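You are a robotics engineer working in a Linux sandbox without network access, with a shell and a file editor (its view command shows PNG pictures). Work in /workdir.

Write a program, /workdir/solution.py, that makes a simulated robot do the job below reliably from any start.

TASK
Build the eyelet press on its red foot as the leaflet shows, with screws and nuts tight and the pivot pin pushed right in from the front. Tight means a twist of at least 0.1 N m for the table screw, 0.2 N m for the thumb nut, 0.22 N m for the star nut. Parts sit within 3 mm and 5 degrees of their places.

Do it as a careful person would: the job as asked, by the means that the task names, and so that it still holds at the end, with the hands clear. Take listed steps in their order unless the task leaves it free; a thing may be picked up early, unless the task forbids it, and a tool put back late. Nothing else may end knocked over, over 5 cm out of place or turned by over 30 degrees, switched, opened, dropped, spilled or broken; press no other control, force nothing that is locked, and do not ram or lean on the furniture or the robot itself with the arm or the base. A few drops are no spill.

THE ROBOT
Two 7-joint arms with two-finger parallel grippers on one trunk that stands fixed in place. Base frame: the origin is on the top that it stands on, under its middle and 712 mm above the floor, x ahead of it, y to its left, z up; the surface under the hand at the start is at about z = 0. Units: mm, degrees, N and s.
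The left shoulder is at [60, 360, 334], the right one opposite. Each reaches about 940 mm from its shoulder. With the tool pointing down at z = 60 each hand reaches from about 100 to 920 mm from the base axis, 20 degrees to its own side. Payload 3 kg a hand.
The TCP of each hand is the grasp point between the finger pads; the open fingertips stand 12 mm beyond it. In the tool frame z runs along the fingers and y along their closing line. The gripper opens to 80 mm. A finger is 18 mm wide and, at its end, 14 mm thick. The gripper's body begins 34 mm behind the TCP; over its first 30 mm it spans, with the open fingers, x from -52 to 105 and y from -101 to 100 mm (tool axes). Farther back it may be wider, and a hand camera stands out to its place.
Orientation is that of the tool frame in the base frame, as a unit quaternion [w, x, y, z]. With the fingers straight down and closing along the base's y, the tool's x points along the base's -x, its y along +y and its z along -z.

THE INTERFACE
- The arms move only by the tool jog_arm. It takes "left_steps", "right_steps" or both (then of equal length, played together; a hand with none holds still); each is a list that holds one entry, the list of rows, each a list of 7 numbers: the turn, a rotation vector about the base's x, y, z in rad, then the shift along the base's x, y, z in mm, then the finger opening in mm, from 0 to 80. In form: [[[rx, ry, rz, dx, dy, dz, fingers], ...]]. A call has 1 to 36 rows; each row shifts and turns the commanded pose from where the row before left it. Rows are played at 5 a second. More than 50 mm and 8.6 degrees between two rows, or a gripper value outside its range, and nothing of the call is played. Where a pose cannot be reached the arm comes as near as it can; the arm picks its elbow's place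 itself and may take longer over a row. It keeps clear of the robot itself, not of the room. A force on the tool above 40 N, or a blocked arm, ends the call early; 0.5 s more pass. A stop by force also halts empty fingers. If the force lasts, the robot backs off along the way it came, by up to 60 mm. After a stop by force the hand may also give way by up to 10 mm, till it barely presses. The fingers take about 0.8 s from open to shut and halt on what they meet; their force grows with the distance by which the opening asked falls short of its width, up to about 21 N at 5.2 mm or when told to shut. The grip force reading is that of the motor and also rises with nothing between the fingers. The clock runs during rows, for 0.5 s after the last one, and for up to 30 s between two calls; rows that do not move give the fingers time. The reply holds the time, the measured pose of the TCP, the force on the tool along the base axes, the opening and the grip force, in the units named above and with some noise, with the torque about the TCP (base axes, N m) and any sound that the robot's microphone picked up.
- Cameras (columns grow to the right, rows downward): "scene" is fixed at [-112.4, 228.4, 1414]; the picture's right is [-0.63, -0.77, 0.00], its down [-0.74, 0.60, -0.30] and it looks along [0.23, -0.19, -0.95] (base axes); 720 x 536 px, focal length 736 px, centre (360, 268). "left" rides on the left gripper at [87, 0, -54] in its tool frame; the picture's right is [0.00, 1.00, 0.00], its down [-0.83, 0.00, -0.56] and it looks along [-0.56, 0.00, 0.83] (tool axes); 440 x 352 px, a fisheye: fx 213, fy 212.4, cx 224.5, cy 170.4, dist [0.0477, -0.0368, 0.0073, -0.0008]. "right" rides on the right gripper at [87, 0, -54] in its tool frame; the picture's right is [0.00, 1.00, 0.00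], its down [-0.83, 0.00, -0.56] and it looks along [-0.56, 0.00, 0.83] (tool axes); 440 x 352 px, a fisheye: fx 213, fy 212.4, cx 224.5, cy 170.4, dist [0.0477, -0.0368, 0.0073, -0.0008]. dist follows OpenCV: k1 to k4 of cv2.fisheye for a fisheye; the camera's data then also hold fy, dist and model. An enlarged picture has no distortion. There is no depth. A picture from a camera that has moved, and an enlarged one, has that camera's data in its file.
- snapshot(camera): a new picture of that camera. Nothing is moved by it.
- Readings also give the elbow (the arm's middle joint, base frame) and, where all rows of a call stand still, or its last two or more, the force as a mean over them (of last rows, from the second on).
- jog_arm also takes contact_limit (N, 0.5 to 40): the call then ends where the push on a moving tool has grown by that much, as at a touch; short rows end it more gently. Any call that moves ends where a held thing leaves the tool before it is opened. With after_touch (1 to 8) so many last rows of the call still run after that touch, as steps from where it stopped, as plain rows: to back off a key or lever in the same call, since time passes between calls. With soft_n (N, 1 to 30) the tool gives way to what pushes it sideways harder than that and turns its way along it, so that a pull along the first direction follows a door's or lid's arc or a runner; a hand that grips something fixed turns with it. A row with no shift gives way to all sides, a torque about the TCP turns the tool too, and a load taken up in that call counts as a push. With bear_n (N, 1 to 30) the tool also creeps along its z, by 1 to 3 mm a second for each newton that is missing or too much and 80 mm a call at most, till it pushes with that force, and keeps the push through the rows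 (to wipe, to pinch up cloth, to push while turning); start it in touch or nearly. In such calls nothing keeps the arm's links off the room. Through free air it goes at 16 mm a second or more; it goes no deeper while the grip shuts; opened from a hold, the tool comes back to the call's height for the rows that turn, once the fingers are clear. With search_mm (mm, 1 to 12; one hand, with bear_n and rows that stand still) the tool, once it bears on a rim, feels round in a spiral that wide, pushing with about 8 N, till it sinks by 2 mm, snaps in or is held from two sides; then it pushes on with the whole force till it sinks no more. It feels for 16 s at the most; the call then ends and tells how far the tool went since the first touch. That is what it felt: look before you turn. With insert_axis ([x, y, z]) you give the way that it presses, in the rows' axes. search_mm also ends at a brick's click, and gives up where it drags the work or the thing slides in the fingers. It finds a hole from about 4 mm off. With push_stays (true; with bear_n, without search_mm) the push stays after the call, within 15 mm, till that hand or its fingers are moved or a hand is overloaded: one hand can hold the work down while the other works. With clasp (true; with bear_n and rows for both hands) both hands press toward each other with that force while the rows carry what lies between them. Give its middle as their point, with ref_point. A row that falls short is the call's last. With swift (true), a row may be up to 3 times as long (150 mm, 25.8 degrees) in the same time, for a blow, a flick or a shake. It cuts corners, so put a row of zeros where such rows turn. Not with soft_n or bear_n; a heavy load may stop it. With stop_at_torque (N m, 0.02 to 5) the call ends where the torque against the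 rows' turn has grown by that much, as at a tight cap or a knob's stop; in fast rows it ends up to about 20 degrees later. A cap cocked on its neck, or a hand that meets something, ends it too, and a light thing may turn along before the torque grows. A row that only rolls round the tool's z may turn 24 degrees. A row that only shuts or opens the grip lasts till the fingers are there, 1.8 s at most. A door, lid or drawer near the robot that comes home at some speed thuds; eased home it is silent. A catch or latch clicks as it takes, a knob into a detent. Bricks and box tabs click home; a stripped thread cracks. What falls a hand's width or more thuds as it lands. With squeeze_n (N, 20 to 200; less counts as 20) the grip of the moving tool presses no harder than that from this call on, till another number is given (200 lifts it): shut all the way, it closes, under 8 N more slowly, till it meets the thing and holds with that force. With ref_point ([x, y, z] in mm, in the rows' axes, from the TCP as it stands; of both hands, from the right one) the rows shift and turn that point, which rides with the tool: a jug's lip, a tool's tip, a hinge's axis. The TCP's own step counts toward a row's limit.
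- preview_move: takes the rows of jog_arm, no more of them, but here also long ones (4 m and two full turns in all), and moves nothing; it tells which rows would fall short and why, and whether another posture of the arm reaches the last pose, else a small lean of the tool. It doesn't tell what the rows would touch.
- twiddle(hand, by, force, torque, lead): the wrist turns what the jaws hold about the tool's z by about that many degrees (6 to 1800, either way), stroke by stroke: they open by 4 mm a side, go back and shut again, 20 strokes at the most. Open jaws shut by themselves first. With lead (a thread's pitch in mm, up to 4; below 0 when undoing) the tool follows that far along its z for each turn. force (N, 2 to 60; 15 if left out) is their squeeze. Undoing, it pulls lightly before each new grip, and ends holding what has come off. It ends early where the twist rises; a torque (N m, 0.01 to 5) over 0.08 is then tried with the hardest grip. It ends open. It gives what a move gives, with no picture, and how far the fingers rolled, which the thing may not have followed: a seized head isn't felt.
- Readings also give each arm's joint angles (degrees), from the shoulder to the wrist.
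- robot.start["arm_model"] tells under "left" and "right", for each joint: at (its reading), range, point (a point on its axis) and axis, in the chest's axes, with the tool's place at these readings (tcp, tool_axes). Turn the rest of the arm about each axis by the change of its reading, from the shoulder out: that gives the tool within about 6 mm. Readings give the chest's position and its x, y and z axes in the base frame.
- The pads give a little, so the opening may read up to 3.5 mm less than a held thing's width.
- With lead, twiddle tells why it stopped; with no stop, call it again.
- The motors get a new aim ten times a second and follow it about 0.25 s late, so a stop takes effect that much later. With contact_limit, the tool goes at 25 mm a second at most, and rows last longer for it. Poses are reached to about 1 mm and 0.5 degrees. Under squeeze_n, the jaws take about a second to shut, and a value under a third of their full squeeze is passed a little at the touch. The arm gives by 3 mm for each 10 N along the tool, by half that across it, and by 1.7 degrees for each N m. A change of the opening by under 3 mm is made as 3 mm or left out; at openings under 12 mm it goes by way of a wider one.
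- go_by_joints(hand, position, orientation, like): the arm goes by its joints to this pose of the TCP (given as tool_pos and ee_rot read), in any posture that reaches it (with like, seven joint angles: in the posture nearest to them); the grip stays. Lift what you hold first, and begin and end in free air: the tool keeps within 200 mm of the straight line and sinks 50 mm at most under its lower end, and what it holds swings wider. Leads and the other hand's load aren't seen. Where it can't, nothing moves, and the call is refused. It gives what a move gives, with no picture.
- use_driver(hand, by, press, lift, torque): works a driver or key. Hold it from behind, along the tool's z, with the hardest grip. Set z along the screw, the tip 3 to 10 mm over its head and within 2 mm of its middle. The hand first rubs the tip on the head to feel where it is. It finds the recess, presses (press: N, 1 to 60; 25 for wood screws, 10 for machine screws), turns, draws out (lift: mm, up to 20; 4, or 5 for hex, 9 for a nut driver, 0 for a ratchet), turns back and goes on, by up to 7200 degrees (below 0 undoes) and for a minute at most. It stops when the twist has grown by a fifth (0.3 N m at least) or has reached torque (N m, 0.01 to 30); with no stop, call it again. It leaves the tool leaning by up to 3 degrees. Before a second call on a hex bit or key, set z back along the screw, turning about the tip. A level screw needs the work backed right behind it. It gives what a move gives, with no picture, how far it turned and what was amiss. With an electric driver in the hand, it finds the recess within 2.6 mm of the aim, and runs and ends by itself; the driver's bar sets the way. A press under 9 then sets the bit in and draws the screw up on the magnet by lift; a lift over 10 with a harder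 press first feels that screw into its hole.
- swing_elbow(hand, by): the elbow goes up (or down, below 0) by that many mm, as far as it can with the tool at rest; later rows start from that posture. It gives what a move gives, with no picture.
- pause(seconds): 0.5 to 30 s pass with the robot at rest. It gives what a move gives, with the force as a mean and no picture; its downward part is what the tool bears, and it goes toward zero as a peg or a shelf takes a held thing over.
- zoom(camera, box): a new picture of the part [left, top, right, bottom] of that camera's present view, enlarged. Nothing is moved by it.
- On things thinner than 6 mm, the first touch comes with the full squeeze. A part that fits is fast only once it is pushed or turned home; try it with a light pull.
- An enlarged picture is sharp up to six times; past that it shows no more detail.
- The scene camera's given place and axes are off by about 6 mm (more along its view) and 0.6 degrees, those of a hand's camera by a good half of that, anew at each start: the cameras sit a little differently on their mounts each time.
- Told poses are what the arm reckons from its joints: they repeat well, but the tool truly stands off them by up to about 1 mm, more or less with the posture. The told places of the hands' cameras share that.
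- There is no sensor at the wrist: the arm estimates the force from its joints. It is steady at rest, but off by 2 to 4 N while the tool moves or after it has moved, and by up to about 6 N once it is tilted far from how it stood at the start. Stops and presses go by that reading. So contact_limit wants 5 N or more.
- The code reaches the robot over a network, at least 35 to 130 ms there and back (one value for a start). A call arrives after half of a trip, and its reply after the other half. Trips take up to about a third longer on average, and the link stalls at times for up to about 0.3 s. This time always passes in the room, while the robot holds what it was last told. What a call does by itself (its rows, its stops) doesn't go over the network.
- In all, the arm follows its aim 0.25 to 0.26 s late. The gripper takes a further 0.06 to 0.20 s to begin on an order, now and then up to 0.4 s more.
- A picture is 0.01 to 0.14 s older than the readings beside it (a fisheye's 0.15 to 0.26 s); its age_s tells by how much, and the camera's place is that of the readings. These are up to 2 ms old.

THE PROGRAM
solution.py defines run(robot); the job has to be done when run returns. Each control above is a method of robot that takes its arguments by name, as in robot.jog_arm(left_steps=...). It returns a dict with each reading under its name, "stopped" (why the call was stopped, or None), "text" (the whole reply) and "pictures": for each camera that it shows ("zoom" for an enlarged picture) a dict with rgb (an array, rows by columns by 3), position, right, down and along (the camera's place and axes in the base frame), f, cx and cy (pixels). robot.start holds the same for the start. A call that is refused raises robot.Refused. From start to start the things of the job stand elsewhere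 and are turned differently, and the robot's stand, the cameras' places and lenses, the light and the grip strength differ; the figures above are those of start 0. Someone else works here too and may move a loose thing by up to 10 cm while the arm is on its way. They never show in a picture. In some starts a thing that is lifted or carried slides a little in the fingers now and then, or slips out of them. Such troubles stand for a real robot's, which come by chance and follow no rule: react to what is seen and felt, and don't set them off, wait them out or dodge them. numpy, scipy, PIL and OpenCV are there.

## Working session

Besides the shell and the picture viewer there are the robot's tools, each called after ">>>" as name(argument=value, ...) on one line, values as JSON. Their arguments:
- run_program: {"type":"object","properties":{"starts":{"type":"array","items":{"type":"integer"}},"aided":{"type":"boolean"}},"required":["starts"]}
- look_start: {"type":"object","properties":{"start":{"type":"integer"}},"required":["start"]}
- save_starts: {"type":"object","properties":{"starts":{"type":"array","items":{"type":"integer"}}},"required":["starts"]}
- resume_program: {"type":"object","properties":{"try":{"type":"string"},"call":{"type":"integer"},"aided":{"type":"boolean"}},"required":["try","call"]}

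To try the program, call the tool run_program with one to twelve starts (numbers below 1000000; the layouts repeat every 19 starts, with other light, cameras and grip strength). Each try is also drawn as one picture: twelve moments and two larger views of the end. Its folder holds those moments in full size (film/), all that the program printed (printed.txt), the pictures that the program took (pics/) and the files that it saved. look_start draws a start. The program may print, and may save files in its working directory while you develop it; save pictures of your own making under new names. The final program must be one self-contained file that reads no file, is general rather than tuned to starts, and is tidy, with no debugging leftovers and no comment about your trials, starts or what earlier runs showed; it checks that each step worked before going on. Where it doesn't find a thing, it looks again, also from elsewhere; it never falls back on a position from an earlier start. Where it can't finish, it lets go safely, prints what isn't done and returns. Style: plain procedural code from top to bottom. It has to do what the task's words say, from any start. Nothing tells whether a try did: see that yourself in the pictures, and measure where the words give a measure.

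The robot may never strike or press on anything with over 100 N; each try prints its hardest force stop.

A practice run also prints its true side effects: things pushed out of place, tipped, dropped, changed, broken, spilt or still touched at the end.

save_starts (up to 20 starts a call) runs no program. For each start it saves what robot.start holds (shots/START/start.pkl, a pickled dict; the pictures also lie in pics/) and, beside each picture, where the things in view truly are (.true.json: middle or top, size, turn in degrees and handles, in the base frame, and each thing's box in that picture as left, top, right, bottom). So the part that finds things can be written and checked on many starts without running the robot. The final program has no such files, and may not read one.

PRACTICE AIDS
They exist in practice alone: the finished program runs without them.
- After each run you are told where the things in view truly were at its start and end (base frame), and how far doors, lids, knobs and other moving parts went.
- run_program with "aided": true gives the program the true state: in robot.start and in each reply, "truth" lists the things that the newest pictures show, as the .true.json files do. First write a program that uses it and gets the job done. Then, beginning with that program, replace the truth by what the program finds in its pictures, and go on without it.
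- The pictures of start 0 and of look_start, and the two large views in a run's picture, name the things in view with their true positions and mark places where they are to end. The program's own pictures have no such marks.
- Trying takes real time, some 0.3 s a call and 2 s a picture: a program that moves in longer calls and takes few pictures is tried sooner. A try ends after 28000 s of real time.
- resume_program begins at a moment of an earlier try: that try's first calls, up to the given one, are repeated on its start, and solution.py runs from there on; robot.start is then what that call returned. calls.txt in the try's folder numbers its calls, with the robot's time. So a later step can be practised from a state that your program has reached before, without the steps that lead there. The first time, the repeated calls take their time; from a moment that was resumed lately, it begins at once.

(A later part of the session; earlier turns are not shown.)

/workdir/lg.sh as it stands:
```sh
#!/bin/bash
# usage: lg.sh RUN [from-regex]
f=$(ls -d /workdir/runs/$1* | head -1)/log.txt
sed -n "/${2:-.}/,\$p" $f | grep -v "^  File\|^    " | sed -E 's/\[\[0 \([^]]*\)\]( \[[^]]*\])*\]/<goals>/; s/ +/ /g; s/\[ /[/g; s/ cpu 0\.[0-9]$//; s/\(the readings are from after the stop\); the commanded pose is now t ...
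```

>>> run_program(starts=[0,2,4,6])

```text
start 0: the program ran to its end; ended at 152 s after 150 calls; force stops 0; side effects: ep table is still touched; picture: runs/027_start0/film.png
truly, at the start (base frame, mm): press table middle [210.0, 265.0, 4.0], turned 10.0 degrees; eyelet anvil middle [362.0, -200.0, 17.0], turned 131.0 degrees; edge guide middle [218.0, 109.0, 9.0], turned 87.0 degrees; spacer tube middle [340.0, 147.0, 30.0], turned 178.0 degrees; press arm middle [91.0, 177.0, 39.0], turned 126.0 degrees; clamp collar middle [397.0, 121.0, 4.0], turned -113.0 degrees; return spring middle [450.0, 143.0, 13.0], turned 111.0 degrees; press ram middle [413.0, -403.0, 52.0], turned -84.0 degrees; press lever middle [306.0, -518.0, 11.0], turned 23.0 degrees; pivot pin middle [317.0, -410.0, 20.0], turned -84.0 degrees; table screw middle [399.0, -258.0, 19.0], turned -84.0 degrees; table screw middle [403.0, -301.0, 19.0], turned -84.0 degrees; thumb nut middle [187.0, -267.0, 8.0], turned -87.0 degrees; star nut middle [186.0, -352.0, 8.0], turned -65.0 degrees; desk fan plug middle [685.0, 130.0, 160.0], turned -90.0 degrees; desk fan vanes middle [414.0, 344.0, 265.0], turned to 0.0 degrees (shut 0.0, open 180.0)
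truly, at the end (base frame, mm): press table middle [209.0, 265.0, 151.0], turned 10.0 degrees; eyelet anvil middle [362.0, -200.0, 17.0], turned 131.0 degrees; edge guide middle [218.0, 109.0, 9.0], turned 87.0 degrees; spacer tube middle [340.0, 147.0, 30.0], turned 178.0 degrees; press arm middle [91.0, 177.0, 39.0], turned 126.0 degrees; clamp collar middle [397.0, 121.0, 4.0], turned -113.0 degrees; return spring middle [450.0, 143.0, 13.0], turned 111.0 degrees; press lever middle [306.0, -518.0, 11.0], turned 23.0 degrees; table screw middle [399.0, -258.0, 19.0], turned -84.0 degrees; desk fan speed dial middle [386.0, 339.0, 47.0], turned to 0.0 degrees (shut 0.0, open 120.0); desk fan vanes middle [414.0, 344.0, 265.0], turned to 0.0 degrees (shut 0.0, open 180.0); desk fan middle [455.0, 351.0, 200.0], turned -80.0 degrees; cross screwdriver middle [202.0, -129.0, 15.0], turned -94.0 degrees
truly, parts that move: desk fan vanes turns from 0 (shut) to 180 (open) degrees: 0 at the start, 0 to 0 on the way, 0 at the end; desk fan speed dial turns from 0 (shut) to 120 (open) degrees: 0 at the start, 0 to 0 on the way, 0 at the end
T: table no way to set the table down as it is held
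T: table no way to set the table down as it is held
T: table no way to set the table down as it is held
T: table no way to set the table down as it is held
FAILED n
    else: raise Trouble('gave up')
          ^^^^^^^^^^^^^^^^^^^^^^^^
<run_path>.Trouble: gave up

start 2: the program ran to its end; ended at 3227 s after 1574 calls; force stops 0; side effects: ep driver is still touched; picture: runs/027_start2/film.png
truly, at the start (base frame, mm): press table middle [32.0, 171.0, 4.0], turned 75.0 degrees; eyelet anvil middle [236.0, -392.0, 17.0], turned 49.0 degrees; edge guide middle [279.0, 117.0, 9.0], turned 91.0 degrees; spacer tube middle [246.0, 242.0, 30.0], turned 84.0 degrees; press arm middle [362.0, 179.0, 39.0], turned 1.0 degrees; clamp collar middle [202.0, 181.0, 4.0], turned -177.0 degrees; return spring middle [176.0, 242.0, 13.0], turned -123.0 degrees; press ram middle [395.0, -369.0, 52.0], turned -90.0 degrees; press lever middle [366.0, -469.0, 11.0], turned 35.0 degrees; pivot pin middle [299.0, -366.0, 20.0], turned -90.0 degrees; table screw middle [395.0, -224.0, 19.0], turned -90.0 degrees; table screw middle [395.0, -267.0, 19.0], turned -90.0 degrees; thumb nut middle [195.0, -198.0, 8.0], turned -66.0 degrees; star nut middle [101.0, -214.0, 8.0], turned 10.0 degrees; desk fan plug middle [685.0, 180.0, 160.0], turned -90.0 degrees; leaflet middle [535.0, -108.0, 133.0], turned -89.0 degrees
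truly, at the end (base frame, mm): press table middle [333.0, 14.0, 24.0], turned -89.0 degrees; eyelet anvil middle [236.0, -392.0, 17.0], turned 49.0 degrees; edge guide middle [270.0, 78.0, 9.0], turned 134.0 degrees; spacer tube middle [246.0, 242.0, 30.0], turned 84.0 degrees; press arm middle [416.0, 235.0, 39.0], turned 27.0 degrees; clamp collar middle [205.0, 190.0, 4.0], turned -157.0 degrees; return spring middle [176.0, 242.0, 13.0], turned -123.0 degrees; press ram middle [395.0, -369.0, 52.0], turned -90.0 degrees; press lever middle [366.0, -469.0, 11.0], turned 35.0 degrees; pivot pin middle [299.0, -366.0, 20.0], turned -90.0 degrees; table screw middle [334.0, -13.0, 27.0], turned 122.0 degrees; thumb nut middle [195.0, -198.0, 8.0], turned -66.0 degrees; star nut middle [101.0, -214.0, 8.0], turned 10.0 degrees; cross screwdriver middle [387.0, -688.0, 556.0], turned -45.0 degrees; desk fan vanes middle [414.0, 394.0, 265.0], turned to 0.0 degrees (shut 0.0, open 180.0)
truly, parts that move: desk fan vanes turns from 0 (shut) to 180 (open) degrees: 0 at the start, 0 to 0 on the way, 0 at the end
T: screw1 screw1 did not get tight
T: screw1 screw1 did not get tight
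T: screw1 screw1 did not get tight
T: screw2 screw2 did not get tight
T: screw2 screw2 did not get tight
T: screw2 the driver has left the fingers
FAILED d_loose
    raise Trouble('not found: ' + ', '.join(missing))
<run_path>.Trouble: not found: driver

start 4: the program ran to its end; ended at 2398 s after 1000 calls; force stops 0; side effects: ep driver is still touched; picture: runs/027_start4/film.png
truly, at the start (base frame, mm): press table middle [275.0, 195.0, 4.0], turned -60.0 degrees; eyelet anvil middle [207.0, -313.0, 17.0], turned 180.0 degrees; edge guide middle [178.0, 241.0, 9.0], turned 79.0 degrees; spacer tube middle [84.0, 202.0, 30.0], turned -122.0 degrees; press arm middle [410.0, 182.0, 39.0], turned -88.0 degrees; clamp collar middle [233.0, 330.0, 4.0], turned 92.0 degrees; return spring middle [265.0, 425.0, 13.0], turned -92.0 degrees; press ram middle [388.0, -269.0, 52.0], turned -89.0 degrees; press lever middle [403.0, -412.0, 11.0], turned 173.0 degrees; pivot pin middle [292.0, -268.0, 20.0], turned -89.0 degrees; table screw middle [387.0, -124.0, 19.0], turned -89.0 degrees; table screw middle [387.0, -167.0, 19.0], turned -89.0 degrees; thumb nut middle [166.0, -115.0, 8.0], turned -59.0 degrees; star nut middle [160.0, -180.0, 8.0], turned -79.0 degrees; desk fan vanes middle [414.0, 443.0, 265.0], turned to 0.0 degrees (shut 0.0, open 180.0); leaflet middle [573.0, -43.0, 133.0], turned -88.0 degrees
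truly, at the end (base frame, mm): press table middle [333.0, 64.0, 24.0], turned -89.0 degrees; eyelet anvil middle [207.0, -313.0, 17.0], turned 180.0 degrees; edge guide middle [178.0, 241.0, 9.0], turned 79.0 degrees; spacer tube middle [84.0, 202.0, 30.0], turned -122.0 degrees; press arm middle [267.0, 144.0, 39.0], turned -127.0 degrees; clamp collar middle [233.0, 330.0, 4.0], turned 92.0 degrees; return spring middle [265.0, 425.0, 13.0], turned -92.0 degrees; press ram middle [388.0, -269.0, 52.0], turned -89.0 degrees; press lever middle [403.0, -412.0, 11.0], turned 173.0 degrees; pivot pin middle [292.0, -268.0, 20.0], turned -89.0 degrees; table screw middle [334.0, 93.0, 27.0], turned -170.0 degrees; table screw middle [334.0, 37.0, 27.0], turned -120.0 degrees; thumb nut middle [166.0, -115.0, 8.0], turned -59.0 degrees; star nut middle [160.0, -180.0, 8.0], turned -79.0 degrees; cross screwdriver middle [334.0, 152.0, 267.0], turned 91.0 degrees; leaflet middle [573.0, -43.0, 133.0], turned -88.0 degrees
truly, parts that move: desk fan vanes turns from 0 (shut) to 180 (open) degrees: 0 at the start, 0 to 0 on the way, 0 at the end; desk fan speed dial turns from 0 (shut) to 120 (open) degrees: 0 at the start, 0 to 0 on the way, 0 at the end
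T: screw1 screw1 did not get tight
T: screw1 screw1 did not get tight
T: screw1 screw1 did not get tight
T: screw1 screw1 did not get tight
FAILED n
    else: raise Trouble('gave up')
          ^^^^^^^^^^^^^^^^^^^^^^^^
<run_path>.Trouble: gave up

start 6: the program ran to its end; ended at 174 s after 302 calls; force stops 0; side effects: none; picture: runs/027_start6/film.png
truly, at the start (base frame, mm): press table middle [309.0, 84.0, 4.0], turned 77.0 degrees; eyelet anvil middle [410.0, -15.0, 17.0], turned -176.0 degrees; edge guide middle [198.0, 146.0, 9.0], turned 161.0 degrees; spacer tube middle [202.0, 236.0, 30.0], turned 58.0 degrees; press arm middle [407.0, 96.0, 39.0], turned -89.0 degrees; clamp collar middle [261.0, 303.0, 4.0], turned -40.0 degrees; return spring middle [101.0, 88.0, 13.0], turned 22.0 degrees; press ram middle [400.0, -409.0, 52.0], turned -98.0 degrees; press lever middle [362.0, -308.0, 20.0], turned -98.0 degrees; pivot pin middle [305.0, -393.0, 20.0], turned -98.0 degrees; table screw middle [421.0, -266.0, 19.0], turned -98.0 degrees; table screw middle [415.0, -308.0, 19.0], turned -98.0 degrees; thumb nut middle [209.0, -236.0, 8.0], turned -127.0 degrees; star nut middle [105.0, -210.0, 8.0], turned -113.0 degrees; desk fan plug middle [685.0, 130.0, 160.0], turned -90.0 degrees; leaflet middle [579.0, -125.0, 133.0], turned -93.0 degrees
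truly, at the end (base frame, mm): press table middle [309.0, 84.0, 4.0], turned 77.0 degrees; eyelet anvil middle [410.0, -15.0, 17.0], turned -176.0 degrees; edge guide middle [198.0, 146.0, 9.0], turned 161.0 degrees; spacer tube middle [202.0, 236.0, 30.0], turned 58.0 degrees; press arm middle [407.0, 96.0, 39.0], turned -89.0 degrees; clamp collar middle [261.0, 303.0, 4.0], turned -40.0 degrees; return spring middle [101.0, 88.0, 13.0], turned 22.0 degrees; press ram middle [400.0, -409.0, 52.0], turned -98.0 degrees; press lever middle [362.0, -308.0, 20.0], turned -98.0 degrees; pivot pin middle [305.0, -393.0, 20.0], turned -98.0 degrees; table screw middle [421.0, -266.0, 19.0], turned -98.0 degrees; table screw middle [415.0, -308.0, 19.0], turned -98.0 degrees; thumb nut middle [209.0, -236.0, 8.0], turned -127.0 degrees; star nut middle [105.0, -210.0, 8.0], turned -113.0 degrees; desk fan vanes middle [414.0, 343.0, 265.0], turned to 0.0 degrees (shut 0.0, open 180.0)
truly, parts that move: desk fan vanes turns from 0 (shut) to 180 (open) degrees: 0 at the start, 0 to 0 on the way, 0 at the end
FAILED ind_loose
    raise Trouble('not found: ' + ', '.join(missing))
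<run_path>.Trouble: not found: tray
```

```bash
cd /workdir; tail -qn1 runs/027*/log.txt; ls -l --time-style=full-iso runs/027*/log.txt; ./lg.sh 027_start0 "MARK stock" | head -12; ./lg.sh 027_start6 | grep "found" | tail -16
```

```text
[150 152s] real 224 cpu 57
[1574 3227s] real 3858 cpu 199
[1000 2398s] real 2753 cpu 128
[302 174s] real 269 cpu 60
-rw-r--r-- 1 agent agent  5238 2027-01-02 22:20:54.201800022 +0000 runs/027_start0/log.txt
-rw-r--r-- 1 agent agent 89666 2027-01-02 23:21:28.093953294 +0000 runs/027_start2/log.txt
-rw-r--r-- 1 agent agent 65561 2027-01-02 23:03:02.961906681 +0000 runs/027_start4/log.txt
-rw-r--r-- 1 agent agent  3554 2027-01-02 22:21:38.681801898 +0000 runs/027_start6/log.txt
[134 88s] MARK stock
[134 88s] plan_move table <dict> <goals> [(0.0 0 0.0 | 0 0.0 0)] 25.00 None -> <right tilt 15 cost 4 10 wait 30 at (208.8 265.1 15.7 | 10.3 15.0 0) top [209. 265. 161.]> cpu 5.7
[141 131s] fit table [93] d [-0.2 0.05 0. ] [0. -0. 0.28] score 0.66 sight 1.00
[143 137s] fit table [94] d [-0.2 0.07 0.03] [0. -0. 0.03] score 0.69 sight 1.00
[147 143s] fit table [95] hold d [-0.45 0.29 -0.01] [-0.04 -0.15 -0.11] score 0.70 sight 0.79
[149 150s] take table <right tilt 15 cost 4 10 wait 30 at (208.8 265.1 15.7 | 10.3 15.0 0) top [209. 265. 161.]> -> None
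[149 150s] MARK held table
[149 150s] bring right <goals> [(0.0 0 0.0 | 0 0.0 0)] 25.00 RAISED Trouble('no way to set the table down as it is held')
[149 150s] TROUBLE mount table no way to set the table down as it is held
[149 150s] MARK trouble
[150 152s] MARK held table
[150 152s] bring right <goals> [(0.0 0 0.0 | 0 0.0 0)] 25.00 RAISED Trouble('no way to set the table down as it is held')
[129 79s] found tray MISSING 0.38
[129 79s] found driver (188.1 -58.7 9.7 | -81.3 3.7 -0.1) 0.60* 0.16 0.09 0.02
[129 79s] found table (310.6 84.4 -1.4 | 76.6 0 0.0) 0.76* 0.34 0.32 0.27
[129 79s] found anvil MISSING 0.37 0.35 0.34 0.10
[129 79s] found guide (200.0 146.9 -1.1 | 161.4 0 0) 0.68* 0.35 0.34 0.29
[129 79s] found thumb (210.3 -236.5 -1.7 | 0 0 0.0) 0.76* 0.12 0.06
[129 79s] found tube (202.9 237.4 -1.3 | 58.7 0 0) 0.74* 0.27 0.26 0.14
[129 79s] found arm (407.5 156.1 -1.3 | -88.9 0 0) 0.53* 0.21 0.19 0.19
[129 79s] found spring (102.5 89.1 0 | -0.1 0 0) 0.46* 0.40 0.00 0.00
[129 79s] found collar (261.8 303.3 -1.2 | 0 0.0 0) 0.68* 0.23 0.21 0.18
[129 79s] found star (106.8 -210.6 -0.7 | 9.2 0 0.0) 0.64* 0.37 0.25 0.16
[129 79s] found lever (356.2 -366.4 18.7 | -98.4 -0.9 1.0) 0.66* 0.31 0.26 0.19
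[216 145s] found tray MISSING 0.39
[216 145s] found anvil (408.9 -14.7 3.5 | 0 0 0) 0.58* 0.38 0.28 0.26
[302 174s] found tray MISSING 0.32
<run_path>.Trouble: not found: tray
```

```bash
cd /workdir; W=200 ./lg.sh 027_start4 "MARK stock" | grep -v "CHECK\|MARK" | head -90
```

```text
[137 102s] plan_move table <dict> <goals> [(0.0 0 0.0 | 0 0.0 0)] 25.00 None -> <right tilt 15 cost 1 6 wait -45 at (276.6 195.5 15.7 | 119.5 15.0 0) top [277. 196. 161.]> cpu 2.6
[141 137s] fit table [92] d [-1.61 -0.22 -0. ] [0. 0. -0.02] score 0.66 sight 1.00
[143 143s] fit table [93] d [-0.31 -0.02 0. ] [0. -0. -0.01] score 0.70 sight 1.00
[147 150s] fit table [94] hold d [-0.25 -0.18 -0.01] [0.04 -0.06 -0.18] score 0.63 sight 0.81
[149 157s] take table <right tilt 15 cost 1 6 wait -45 at (276.6 195.5 15.7 | 119.5 15.0 0) top [277. 196. 161.]> -> None
[152 160s] fit table [95] hold d [0.02 -0.06 0.19] [0.03 -0.41 -0.02] score 0.72 sight 0.81
[153 165s] bring right <goals> [(0.0 0 0.0 | 0 0.0 0)] 25.00 -> <right tilt 15 cost 1 0 wait -45 at (334.2 64.7 36.5 | 89.5 14.8 0) top [334. 65. 161.]>
[156 167s] fit table [97] hold d [0.38 -0.05 -0.34] [0.01 -0.13 0.01] score 0.66 sight 0.79
[156 167s] fit table [96, 97] hold d [0.2 -0.03 -0.02] [-0.03 -0.16 0.04] score 0.72 sight 1.61
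[157 167s] fit foot [96, 97, 98] d [-0.48 0.18 0.02] [0. 0. 0.02] score 0.52 sight 0.45
[163 175s] aim right table (0.0 0 0 | 180.0 0 0.0) [-0. -0. -1.] -> (333.7 65.1 36.5 | -90.4 -15.0 180.0)
[164 177s] push_home right (333.7 65.1 36.5 | -90.4 -15.0 180.0) [-0. -0. -1.] -> -0.19
[169 186s] fit table [99] d [-0.38 0.35 0.78] [-0.17 -0.17 0.04] score 0.76 sight 1.00
[169 186s] fit foot [99] d [-0.38 0.23 0.13] [0. 0. 0.02] score 0.40 sight 0.04
[169 186s] fit table [100] d [-0.02 0.61 0.9 ] [-0.05 -0.15 0.04] score 0.77 sight 1.00
[169 186s] fit foot [100] d [-0.02 0.62 -0.06] [0. -0. 0.02] score 0.52 sight 0.08
[169 186s] plan_move screw1 <dict> <24> [(0.0 0 0.0 | 0 0.0 0)] 25.00 None -> <right tilt 0 cost 1 2 wait -45 at (387.2 -124.3 35.0 | 90.4 0 0) top [387. -124. 160.]> cpu 2.9
[173 194s] fit screw1 [101] d [-0.13 0.5 -0. ] [-0. 0. 0.01] score 0.45 sight 0.62
[175 199s] fit screw1 [102] d [-0.42 0.39 0. ] [0. -0. 0.01] score 0.51 sight 0.63
[179 206s] fit screw1 [103] hold d [-0.02 -0.03 -0. ] [0. -0.01 -0. ] score 0.19 sight 0.22
[181 212s] take screw1 <right tilt 0 cost 1 2 wait -45 at (387.2 -124.3 35.0 | 90.4 0 0) top [387. -124. 160.]> -> None
[184 217s] fit screw1 [104] hold d [-0.08 -0.2 -0.57] [0.06 -0.07 -0. ] score 0.43 sight 0.50
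[185 222s] bring right <24> [(0.0 0 0.0 | 0 0.0 0)] 25.00 -> <right tilt 0 cost 1 0 wait -45 at (335.0 93.4 43.3 | 29.7 0 0.0) top [335. 93. 168.]>
[188 223s] fit screw1 [106] hold d [-0.2 -0.11 -0.32] [0.03 -0.41 -0. ] score 0.43 sight 0.45
[188 223s] fit screw1 [105, 106] hold d [-0.31 -0.15 -0.01] [0.05 -0.01 -0. ] score 0.48 sight 0.90
[189 223s] fit foot [105, 106, 107] d [-0.2 -0.11 0. ] [-0. -0. 0.01] score 0.46 sight 0.48
[195 231s] aim right screw1 (0.0 0 0.0 | 120.0 0 0.0) [-0. -0. -1.] -> (334.5 93.3 43.3 | -150.3 0 180.0)
[196 234s] > jog_arm stopped in row 10 (right hand): the force on the tool changed by as much as was asked; the commanded pose now lies on the row's line, as far along as the tool got
[196 234s] push_home right (334.5 93.3 43.3 | -150.3 0 180.0) [-0. -0. -1.] -> 0.11
[201 242s] fit screw1 [108] d [-0.06 0.19 0.07] [0.06 -0.12 -0.01] score 0.30 sight 0.54
[201 242s] fit foot [108] d [-0.15 0.41 0.02] [0. -0. 0.03] score 0.00 sight 0.00
[201 242s] fit screw1 [109] d [0.25 0.05 0.11] [-0.09 0.14 0. ] score 0.47 sight 0.62
[201 242s] fit foot [109] d [0.28 0.12 0.02] [0. -0. -0.01] score 0.00 sight 0.00
[201 242s] plan_move screw2 <dict> <24> [(0.0 0 0.0 | 0 0.0 0)] 25.00 None -> <left tilt 0 cost 1 1 wait -45 at (387.4 -167.5 35.0 | -89.6 0 0.0) top [387. -167. 160.]> cpu 1.0
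[210 261s] fit screw2 [110] d [-0.2 1.43 -0. ] [-0. -0. -0.01] score 0.37 sight 0.65
[212 266s] fit screw2 [111] d [-0.2 -1.35 0. ] [0. 0. -0.01] score 0.53 sight 0.63
[218 275s] fit screw2 [112] hold d [0.29 0.03 0. ] [-0. 0. -0.] score 0.35 sight 0.22
[220 282s] take screw2 <left tilt 0 cost 1 1 wait -45 at (387.4 -167.5 35.0 | -89.6 0 0.0) top [387. -167. 160.]> -> None
[223 285s] fit screw2 [113] hold d [0.1 -0.08 -0.02] [0.03 0.21 -0. ] score 0.33 sight 0.45
[224 290s] bring left <24> [(0.0 0 0.0 | 0 0.0 0)] 25.00 -> <left tilt -0 cost 1 0 wait -45 at (334.1 37.0 43.6 | -120.3 -0.2 0) top [334. 37. 169.]>
[227 292s] fit screw2 [115] hold d [0.03 -0.04 -0.08] [0.02 0.06 -0. ] score 0.36 sight 0.45
[227 292s] fit screw2 [114, 115] hold d [0.02 -0.08 0. ] [0.03 0. -0. ] score 0.38 sight 0.90
[228 292s] fit foot [114, 115, 116] d [-0.72 -0.49 0.01] [-0. 0. 0.01] score 0.42 sight 0.18
[234 299s] aim left screw2 (0.0 0 0 | -30.0 0 0.0) [-0. -0. -1.] -> (333.4 36.4 43.6 | 59.7 0.2 180.0)
[235 302s] > jog_arm stopped in row 10 (left hand): the force on the tool changed by as much as was asked; the commanded pose now lies on the row's line, as far along as the tool got
[235 302s] push_home left (333.4 36.4 43.6 | 59.7 0.2 180.0) [-0. -0. -1.] -> 0.59
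[240 311s] fit screw2 [117] d [-0.45 -0.11 0.26] [0.14 -0.22 -0. ] score 0.47 sight 0.56
[240 311s] fit foot [117] d [-0.62 -0.24 0.03] [-0. 0. -0.04] score 0.00 sight 0.00
[240 311s] fit screw2 [118] d [-0.31 0.43 -0.36] [0.04 -0.21 0. ] score 0.59 sight 0.65
[240 311s] fit foot [118] d [-0.43 0.12 -0.02] [-0. -0. 0.01] score 0.00 sight 0.00
[240 311s] plan_move driver <dict> <goals> [(0.0 0 0.0 | 0 0.0 0)] 25.00 <function leaves_rear_free at 0x7f105b6209a0> -> <right tilt 0 cost 6 15 wait -45 at (175.3 42.1 14.0 | 114.3 -2.2 0) top [175.
[248 346s] fit driver [119] d [-2.66 1.39 0. ] [0. -0. 1.28] score 0.54 sight 1.00
[250 352s] fit driver [120] d [-0.58 0.07 0. ] [0. 0. -0.25] score 0.60 sight 0.97
[259 365s] fit driver [121] hold d [0.01 0.09 -0.01] [-0. 0.04 0.31] score 0.46 sight 0.55
[261 372s] take driver <right tilt 0 cost 6 15 wait -45 at (175.3 42.1 14.0 | 114.3 -2.2 0) top [175. 42. 159.]> -> None
[269 386s] fit driver [123, 122] hold d [-0.05 -0.01 0.2 ] [-0.09 -0.35 0.05] score 0.43 sight 1.35
[269 386s] fit driver [123, 122] hold d [0.12 0.24 -0.21] [-0.47 0.04 0.27] score 0.45 sight 1.35
[278 400s] widths 26.3 32.6 [3.3 -1.8 0.3] [-3.5 2.4 -2.3]
[282 407s] fit driver [125, 124] hold d [-0.89 0.34 -0.01] [-0.18 -0.68 -0.11] score 0.62 sight 1.47
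[282 407s] fit driver [125, 124] hold d [-0.56 0.39 0.15] [-0.25 -0.32 -0.15] score 0.64 sight 1.48
[284 411s] hand_over right (-80.0 0 0.0 | 0 90.0 0) 33 -> None
[287 414s] fit driver [126] hold d [-0.68 0.04 1.15] [0. -0.48 -0. ] score 0.58 sight 0.81
[287 414s] fit driver [126] hold d [0.03 0.06 0.02] [-0.02 -0.04 -0. ] score 0.50 sight 0.75
[287 414s] SLID driver (0 0 1.1 | 0 -0.5 0)
[288 419s] bring left <24> [(0.0 0 0.0 | 0 0.0 0) (0.0 0 0.0 | 0 0.0 -45.0) (0.0 0 0.0 | 0 0.0 45.0)] 15 -> <left tilt -90 cost 8 0 wait -45 at (334.5 93.1 225.4 | -90.0 0.3 -0.3) top [335. 93. 320.]>
[290 419s] fit driver [128, 127] hold d [0.28 0.23 0.21] [-0.13 0.18 0. ] score 0.60 sight 0.80
[290 419s] fit driver [128, 127] hold d [0.02 0.21 0.03] [-0.15 -0. -0. ] score 0.60 sight 0.81
[291 419s] fit foot [129] d [-0.25 0.19 -0. ] [-0. 0. 0.01] score 0.45 sight 0.18
[296 426s] before (333.0 96.0 226.1 | 89.8 -0.2 -180.0) [40.6 -19.7 3.7 156.9 1.6 42.9 -47.2]
[297 471s] > use_driver turned: 53.0 / stopped: the bit has left its recess
[297 471s] after (328.8 107.2 201.5 | -27.1 1.2 180.0) [55.5 -18.2 -13.3 159.3 -5.9 39.8 -159.5] [-1.8 -0.1 -1. ] the bit has left its recess 53.0
[302 480s] fit driver [131] hold d [1.15 -0.21 2.15] [0.09 0.77 -0. ] score 0.16 sight 0.82
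[302 480s] fit driver [131] hold d [-0.1 -0.33 -0.02] [0.14 -0.02 0. ] score 0.09 sight 0.80
[302 480s] SLID driver (0.0 -0.1 2.2 | 0 0.8 0.1)
[303 484s] bring left <24> [(0.0 0 0.0 | 0 0.0 0) (0.0 0 0.0 | 0 0.0 -45.0) (0.0 0 0.0 | 0 0.0 45.0)] 15 -> <left tilt -89 cost 8 0 wait -45 at (334.5 93.0 226.4 | -75.0 0.8 -0.4) top [335. 93. 321.]>
[305 484s] fit driver [133, 132] hold d [0.84 -0.46 -0.03] [0.22 0.58 -0. ] score 0.33 sight 0.82
[305 484s] fit driver [133, 132] hold d [0.12 -0.55 0.01] [0.31 0.07 -0. ] score 0.31 sight 0.82
[306 484s] fit foot [134] d [-0.37 0.19 -0. ] [-0. 0. 0.04] score 0.45 sight 0.27
[307 486s] before (334.6 92.9 228.9 | 104.8 0 180.0) [42.3 -19.5 2. 156.3 0.9 43.2 -31.7]
[308 562s] > use_driver turned: 261.0
[308 562s] after (326.2 113.1 207.4 | -82.6 6.1 177.2) [72.6 -19.5 -30.5 156. -15.2 48.6 -207.6] [-2.7 -0.5 -0.1] None 261.0
[315 576s] fit driver [136] hold d [1.32 -0.05 -0.63] [0.02 0.88 -0. ] score 0.19 sight 0.79
[315 576s] fit driver [136] hold d [0.06 -0. 0. ] [-0.01 0.02 -0. ] score 0.11 sight 0.80
[315 576s] SLID driver (0.0 0 -0.6 | 0 0.9 0)
[316 581s] bring left <24> [(0.0 0 0.0 | 0 0.0 0) (0.0 0 0.0 | 0 0.0 -45.0) (0.0 0 0.0 | 0 0.0 45.0)] 15 -> <left tilt -90 cost 9 0 wait -45 at (334.6 93.3 227.9 | 0 0 0) top [335. 93. 323.]>
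[318 581s] fit driver [138, 137] hold d [2.28 -0.42 -0.26] [0.21 1.58 -0. ] score 0.31 sight 0.79
[318 581s] fit driver [138, 137] hold d [0.13 -0.31 -0.01] [0.17 0.07 -0. ] score 0.19 sight 0.79
[318 581s] SLID driver (0 -0.1 -0.2 | 0 1.6 0.2)
[318 581s] fit driver [138, 137] hold d [0.05 -1.45 -0.01] [0.9 0.02 -0.01] score 0.54 sight 0.81
[319 581s] fit foot [139] d [-0.18 0.26 0. ] [0. -0. 0.01] score 0.58 sight 0.81
```

```bash
cd /workdir && ls && wc -l dev/*.py && cat mk.sh res.sh lg.sh && ls tries 2>/dev/null | tail -20
```

```text
dev
lg.sh
mk.sh
mont.py
pics
res.sh
runs
shots
solution.py
start0
tmp
     2 dev/blob.py
    44 dev/body.py
    10 dev/data.py
    74 dev/debug.py
    94 dev/drive.py
    28 dev/e1.py
    33 dev/e2.py
    38 dev/e3.py
    29 dev/e4.py
    16 dev/e5.py
    13 dev/e6.py
    14 dev/e7.py
    16 dev/e8.py
   136 dev/find.py
   112 dev/fit.py
    26 dev/geo.py
   135 dev/grasp.py
   181 dev/handle.py
    17 dev/head.py
    63 dev/io.py
   138 dev/job.py
    80 dev/kin.py
    89 dev/mod.py
    58 dev/off.py
    25 dev/offl.py
    15 dev/offsee.py
    62 dev/parts.py
   170 dev/plan.py
   120 dev/see.py
    10 dev/showshots.py
   133 dev/survey.py
     8 dev/t1.py
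    18 dev/t2.py
    11 dev/watch.py
    75 dev/xlib.py
    44 dev/y.py
  2137 total
#!/bin/bash
# usage: mk.sh extra...   (modules appended after the final ones)
cd /workdir/dev
out=/workdir/solution.py; : > $out
first=1
for m in head geo kin mod parts fit see body io plan find survey grasp handle drive job "$@"; do
  [ -f $m.py ] || continue
  [ $first = 1 ] || printf '\n\n' >> $out
  first=0; cat $m.py >> $out
done
python -c "exec(open('$out').read(),{'open':lambda *a:None})" && wc -l $out
#!/bin/bash
# usage: res.sh RUN MARK module   -> builds solution.py that resumes from that mark
cd /workdir
python - "$1" "$2" <<'P'
import pickle,sys,glob,zlib,base64
r=glob.glob(f'runs/{sys.argv[1]}*')[0];d=pickle.load(open(r+'/dump.pkl','rb'))
m=[x for x in d['marks'] if x[0]==sys.argv[2]][-1]
open('dev/blob.py','w').write('FIRST_CALL = %d\nBLOB = %r\n'%(m[1],base64.b64encode(zlib.compress(pickle.dumps(m[2])))))
print('try',r[5:],'call',m[1])
P
./mk.sh debug blob $3
#!/bin/bash
# usage: lg.sh RUN [from-regex]
f=$(ls -d /workdir/runs/$1* | head -1)/log.txt
sed -n "/${2:-.}/,\$p" $f | grep -v "^  File\|^    " | sed -E 's/\[\[0 \([^]]*\)\]( \[[^]]*\])*\]/<goals>/; s/ +/ /g; s/\[ /[/g; s/ cpu 0\.[0-9]$//; s/\(the readings are from after the stop\); the commanded pose is now the measured one//; s/-0\.0([ )])/0\1/g; s/ 0\.0([ )])/ 0\1/g' | cut -c1-${W:-230}
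```

```bash
cd /workdir && cat dev/head.py dev/geo.py dev/kin.py dev/mod.py
```

```text
"""Builds the eyelet press on its foot, step by step as the leaflet shows. Units: mm, degrees, N."""
from itertools import combinations, product

import cv2
import numpy as np
from scipy.optimize import least_squares
from scipy.sparse.csgraph import dijkstra
from scipy.spatial import cKDTree
from scipy.spatial.transform import Rotation

HANDS = ('left', 'right')
OTHER = {'left': 'right', 'right': 'left'}
state = {}


class Trouble(Exception):
    """A step did not work."""
def frame(at=(0, 0, 0), yaw=0., tilt=0., roll=0.):
    """A pose: turned about z by yaw, then about its own y by tilt and its own x by roll."""
    pose = np.eye(4)
    pose[:3, :3] = Rotation.from_euler('ZYX', [yaw, tilt, roll], degrees=True).as_matrix()
    pose[:3, 3] = at
    return pose


def nudge(step):
    """The pose that shifts by step[:3] (mm) and turns by the rotation vector step[3:] (degrees)."""
    pose = np.eye(4)
    pose[:3, :3] = cv2.Rodrigues(np.radians(np.array(step[3:], float)))[0]
    pose[:3, 3] = step[:3]
    return pose


def inv(pose):
    return np.linalg.inv(pose)


def carry(pose, points):
    return np.asarray(points, float) @ pose[:3, :3].T + pose[:3, 3]


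def yaw_of(pose):
    return np.degrees(np.arctan2(pose[1, 0], pose[0, 0]))
SHOULDER = {'left': np.array([60., 360., 334.]), 'right': np.array([60., -360., 334.])}
MIRROR = {'left': np.array([-1., 1, -1, 1, -1, 1, -1]), 'right': np.ones(7)}
JOINT_RANGE = np.array([[-164., 164], [-99, 99], [-164, 164], [6, 174], [-164, 164], [-33, 179], [-209, 119]])
UPPER, FORE, CRANK, WRIST, HAND = 316., 384., 82.5, 88., 207.


def dot(a, b):
    return (a * b).sum(-1)


def unit(v):
    return v / (np.linalg.norm(v, axis=-1, keepdims=True) + 1e-12)


def spin(v, axis, angle):
    """Turns vectors that stand square to the axis about it (rad)."""
    return v * np.cos(angle)[..., None] + np.cross(axis, v) * np.sin(angle)[..., None]


def angle_about(axis, a, b):
    return np.arctan2(dot(axis, np.cross(a, b)), dot(a, b))


def forward(hand, joints):
    """Tool poses (n, 4, 4) and the arm's skeleton for rows of joint angles."""
    q = np.radians(np.atleast_2d(joints) * MIRROR[hand]).T
    up = np.tile([0., 0, 1], (q.shape[1], 1))
    axis2 = spin(np.tile([0., 1, 0], (q.shape[1], 1)), up, q[0])
    upper = spin(up, axis2, q[1])
    axis4 = spin(axis2, upper, q[2])
    fore = spin(upper, axis4, q[3])
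    axis6 = spin(axis4, fore, q[4])
    z = spin(fore, axis6, q[5])
    back = np.cross(axis6, z)
    x = spin(back, z, q[6])
    top = SHOULDER[hand] + UPPER * upper
    elbow = top + CRANK * np.cross(axis4, upper)
    root = elbow - CRANK * np.cross(axis4, fore)
    wrist = root + FORE * fore
    knuckle = wrist - WRIST * back
    poses = np.tile(np.eye(4), (len(z), 1, 1))
    poses[:, :3] = np.stack([x, np.cross(z, x), z, knuckle + HAND * z], -1)
    return poses, dict(top=top, elbow=elbow, root=root, wrist=wrist, knuckle=knuckle,
                       axis2=axis2, axis4=axis4, axis6=axis6, upper=upper, fore=fore)


def inverse(hand, pose, last=np.arange(-207., 119, 4)):
    """All elbow-up postures that reach the pose, one or two for each angle of the last joint."""
    z = np.tile(pose[:3, 2], (len(last), 1))
    back = spin(np.tile(pose[:3, 0], (len(last), 1)), z, -np.radians(last) * MIRROR[hand][6])
    axis6 = np.cross(z, back)
    reach = pose[:3, 3] - HAND * z + WRIST * back - SHOULDER[hand]
    d = np.linalg.norm(reach, axis=1)
    n = reach / d[:, None]
    a, b = np.hypot(UPPER, CRANK), np.hypot(FORE, CRANK)
    found = []
    with np.errstate(invalid='ignore', divide='ignore'):
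        alpha = np.arccos((a * a + d * d - b * b) / (2 * a * d)) + np.arctan2(CRANK, UPPER)
        beta = np.arccos((b * b + d * d - a * a) / (2 * b * d)) + np.arctan2(CRANK, FORE)
        across = axis6 - n * dot(n, axis6)[:, None]
        swivel = np.arccos(dot(n, axis6) / np.tan(beta) / np.linalg.norm(across, axis=1))
        for side in (1, -1):
            out = spin(unit(across), n, side * swivel)
            upper = n * np.cos(alpha)[:, None] + out * np.sin(alpha)[:, None]
            fore = n * np.cos(beta)[:, None] - out * np.sin(beta)[:, None]
            axis4 = np.cross(out, n)
            for flip in (1, -1):
                q1 = np.arctan2(flip * upper[:, 1], flip * upper[:, 0])
                axis2 = np.stack([-np.sin(q1), np.cos(q1), 0 * q1], -1)
                q6 = (angle_about(axis6, fore, z) + 1.) % (2 * np.pi) - 1.
                q = np.stack([q1, flip * np.arccos(upper[:, 2]), angle_about(upper, axis2, axis4), alpha + beta,
                              angle_about(fore, axis4, axis6), q6, q1], -1)
                q = np.degrees(q) * MIRROR[hand]
                q[:, 6] = last
                found.append(q[(joint_room(q) > 0) & (out[:, 2] > 0)])
    return np.concatenate(found)


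def joint_room(q):
    return np.minimum(q - JOINT_RANGE[:, 0], JOINT_RANGE[:, 1] - q).min(-1)
def disc(width, x=0., y=0., sides=36):
    a = np.arange(sides) * 2 * np.pi / sides
    return np.c_[x + width / 2 * np.cos(a), y + width / 2 * np.sin(a)]


def oblong(length, width, x=0., y=0., corner=0., steps=5):
    outline = []
    for k, (sx, sy) in enumerate([(1, 1), (-1, 1), (-1, -1), (1, -1)]):
        for a in (k + np.linspace(0, 1, steps if corner else 1)) * np.pi / 2:
            outline.append([x + sx * (length / 2 - corner) + corner * np.cos(a),
                            y + sy * (width / 2 - corner) + corner * np.sin(a)])
    return np.array(outline)


def prism(outline, low, high, use='tbs', at=np.eye(4), weight=1., taper=1.):
    """A piece of a model. Its edges in use: t(op), b(ottom), s(ides); h marks a hole's rim or a line."""
    ring = np.asarray(outline, float)
    return dict(lower=np.c_[ring, np.full(len(ring), low)], upper=np.c_[ring * taper, np.full(len(ring), high)],
                use=use, at=at, weight=weight)


def hole(outline, height, at=np.eye(4), weight=2.):
    return prism(outline, height, height, 'th', at, weight)


def lathed(at, *steps):
    """The pieces of a round thing, from its (place along the axis, width, edges in use up to there)."""
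    return [prism(disc(a[1]), a[0], b[0], b[2], at, taper=b[1] / a[1]) for a, b in zip(steps, steps[1:])]


def between(a, b, gap):
    """Points from a to b, ends included, no farther apart than the gap."""
    return np.linspace(a, b, 1 + int(np.ceil(np.linalg.norm(b - a, axis=-1).max() / gap)))


def edges_of(piece):
    """Rows of point, direction, the two faces' normals, whether only an outline shows, and length."""
    lower, upper, use = piece['lower'], piece['upper'], piece['use']
    side = np.roll(lower, -1, 0) - lower
    up = np.array([0, 0, 1.])
    out = unit(np.cross(side, upper - lower))
    gap = np.clip(np.linalg.norm(side, axis=1).sum() / 70, .8, 6)
    rows = []
    for i in range(len(lower)):
        following = (i + 1) % len(lower)
        for mark, a, b, one, two in (('t', upper[i], upper[following], up, up if 'h' in use else out[i]),
                                     ('b', lower[i], lower[following], -up, out[i]),
                                     ('s', lower[i], upper[i], out[i - 1], out[i])):
            length = np.linalg.norm(b - a)
            count = int(np.clip(length / gap, 1, 20 if mark == 's' else 60))
            for s in (np.arange(count) + .5) / count if mark in use else ():
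                rows.append([*(a + s * (b - a)), *unit(b - a), *one, *two, mark == 's' and one @ two > .8, length / count])
    return np.array(rows).reshape(-1, 14)


def skin_of(piece, gap):
    """Points all over a piece's surface."""
    lower, upper = piece['lower'], piece['upper']
    both = np.stack([lower, upper], 1)
    rims = np.concatenate([between(a, b, gap)[:-1] for a, b in zip(both, np.roll(both, -1, 0))])
    stations = [lower.mean(0), rims[:, 0], rims[:, 1], upper.mean(0)]
    points = np.concatenate([between(a, b, gap).reshape(-1, 3) for a, b in zip(stations, stations[1:])])
    points = np.r_[rims[:, 1], rims[:, 0], points]
    return carry(piece['at'], points[np.unique(np.round(points / (.7 * gap)), axis=0, return_index=True)[1]])


def ball_round(points):
    middle = (points.min(0) + points.max(0)) / 2
    return np.r_[middle, np.linalg.norm(points - middle, axis=1).max()]


def build(*pieces, gap=3.):
    """A model: its edges, the planes that bound each solid piece, and its skin. The first piece gives its colour."""
    rows, planes, skin = [], [], []
    for piece in pieces:
        edges, at = edges_of(piece), piece['at']
        rows.append(np.c_[carry(at, edges[:, :3]), (edges[:, 3:12].reshape(-1, 3) @ at[:3, :3].T).reshape(-1, 9),
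                          edges[:, 12], edges[:, 13] * piece['weight']])
        if 'h' not in piece['use']:
            normals = np.r_[disc(2, sides=16) @ np.eye(2, 3), [[0, 0, 1], [0, 0, -1]]]
            low, high = ((piece[end] @ normals.T).max(0) for end in ('lower', 'upper'))
            reach = np.r_[np.minimum(low, high)[:16] - .3, high[16] - .2, low[17] - .2]
            reach[:16] -= .007 * (reach[0] + reach[8]) * (len(piece['lower']) > 30)
            planes.append(np.c_[normals, -reach] @ inv(at))
            skin.append(skin_of(piece, gap))
    rows = np.concatenate(rows)
    return dict(points=rows[:, :3], along=rows[:, 3:6], face1=rows[:, 6:9], face2=rows[:, 9:12], smooth=rows[:, 12] > 0,
                weight=rows[:, 13], planes=np.array(planes), skin=np.concatenate(skin),
                patch=skin[0][::1 + len(skin[0]) // 150], balls=np.array([ball_round(part) for part in skin]))
```

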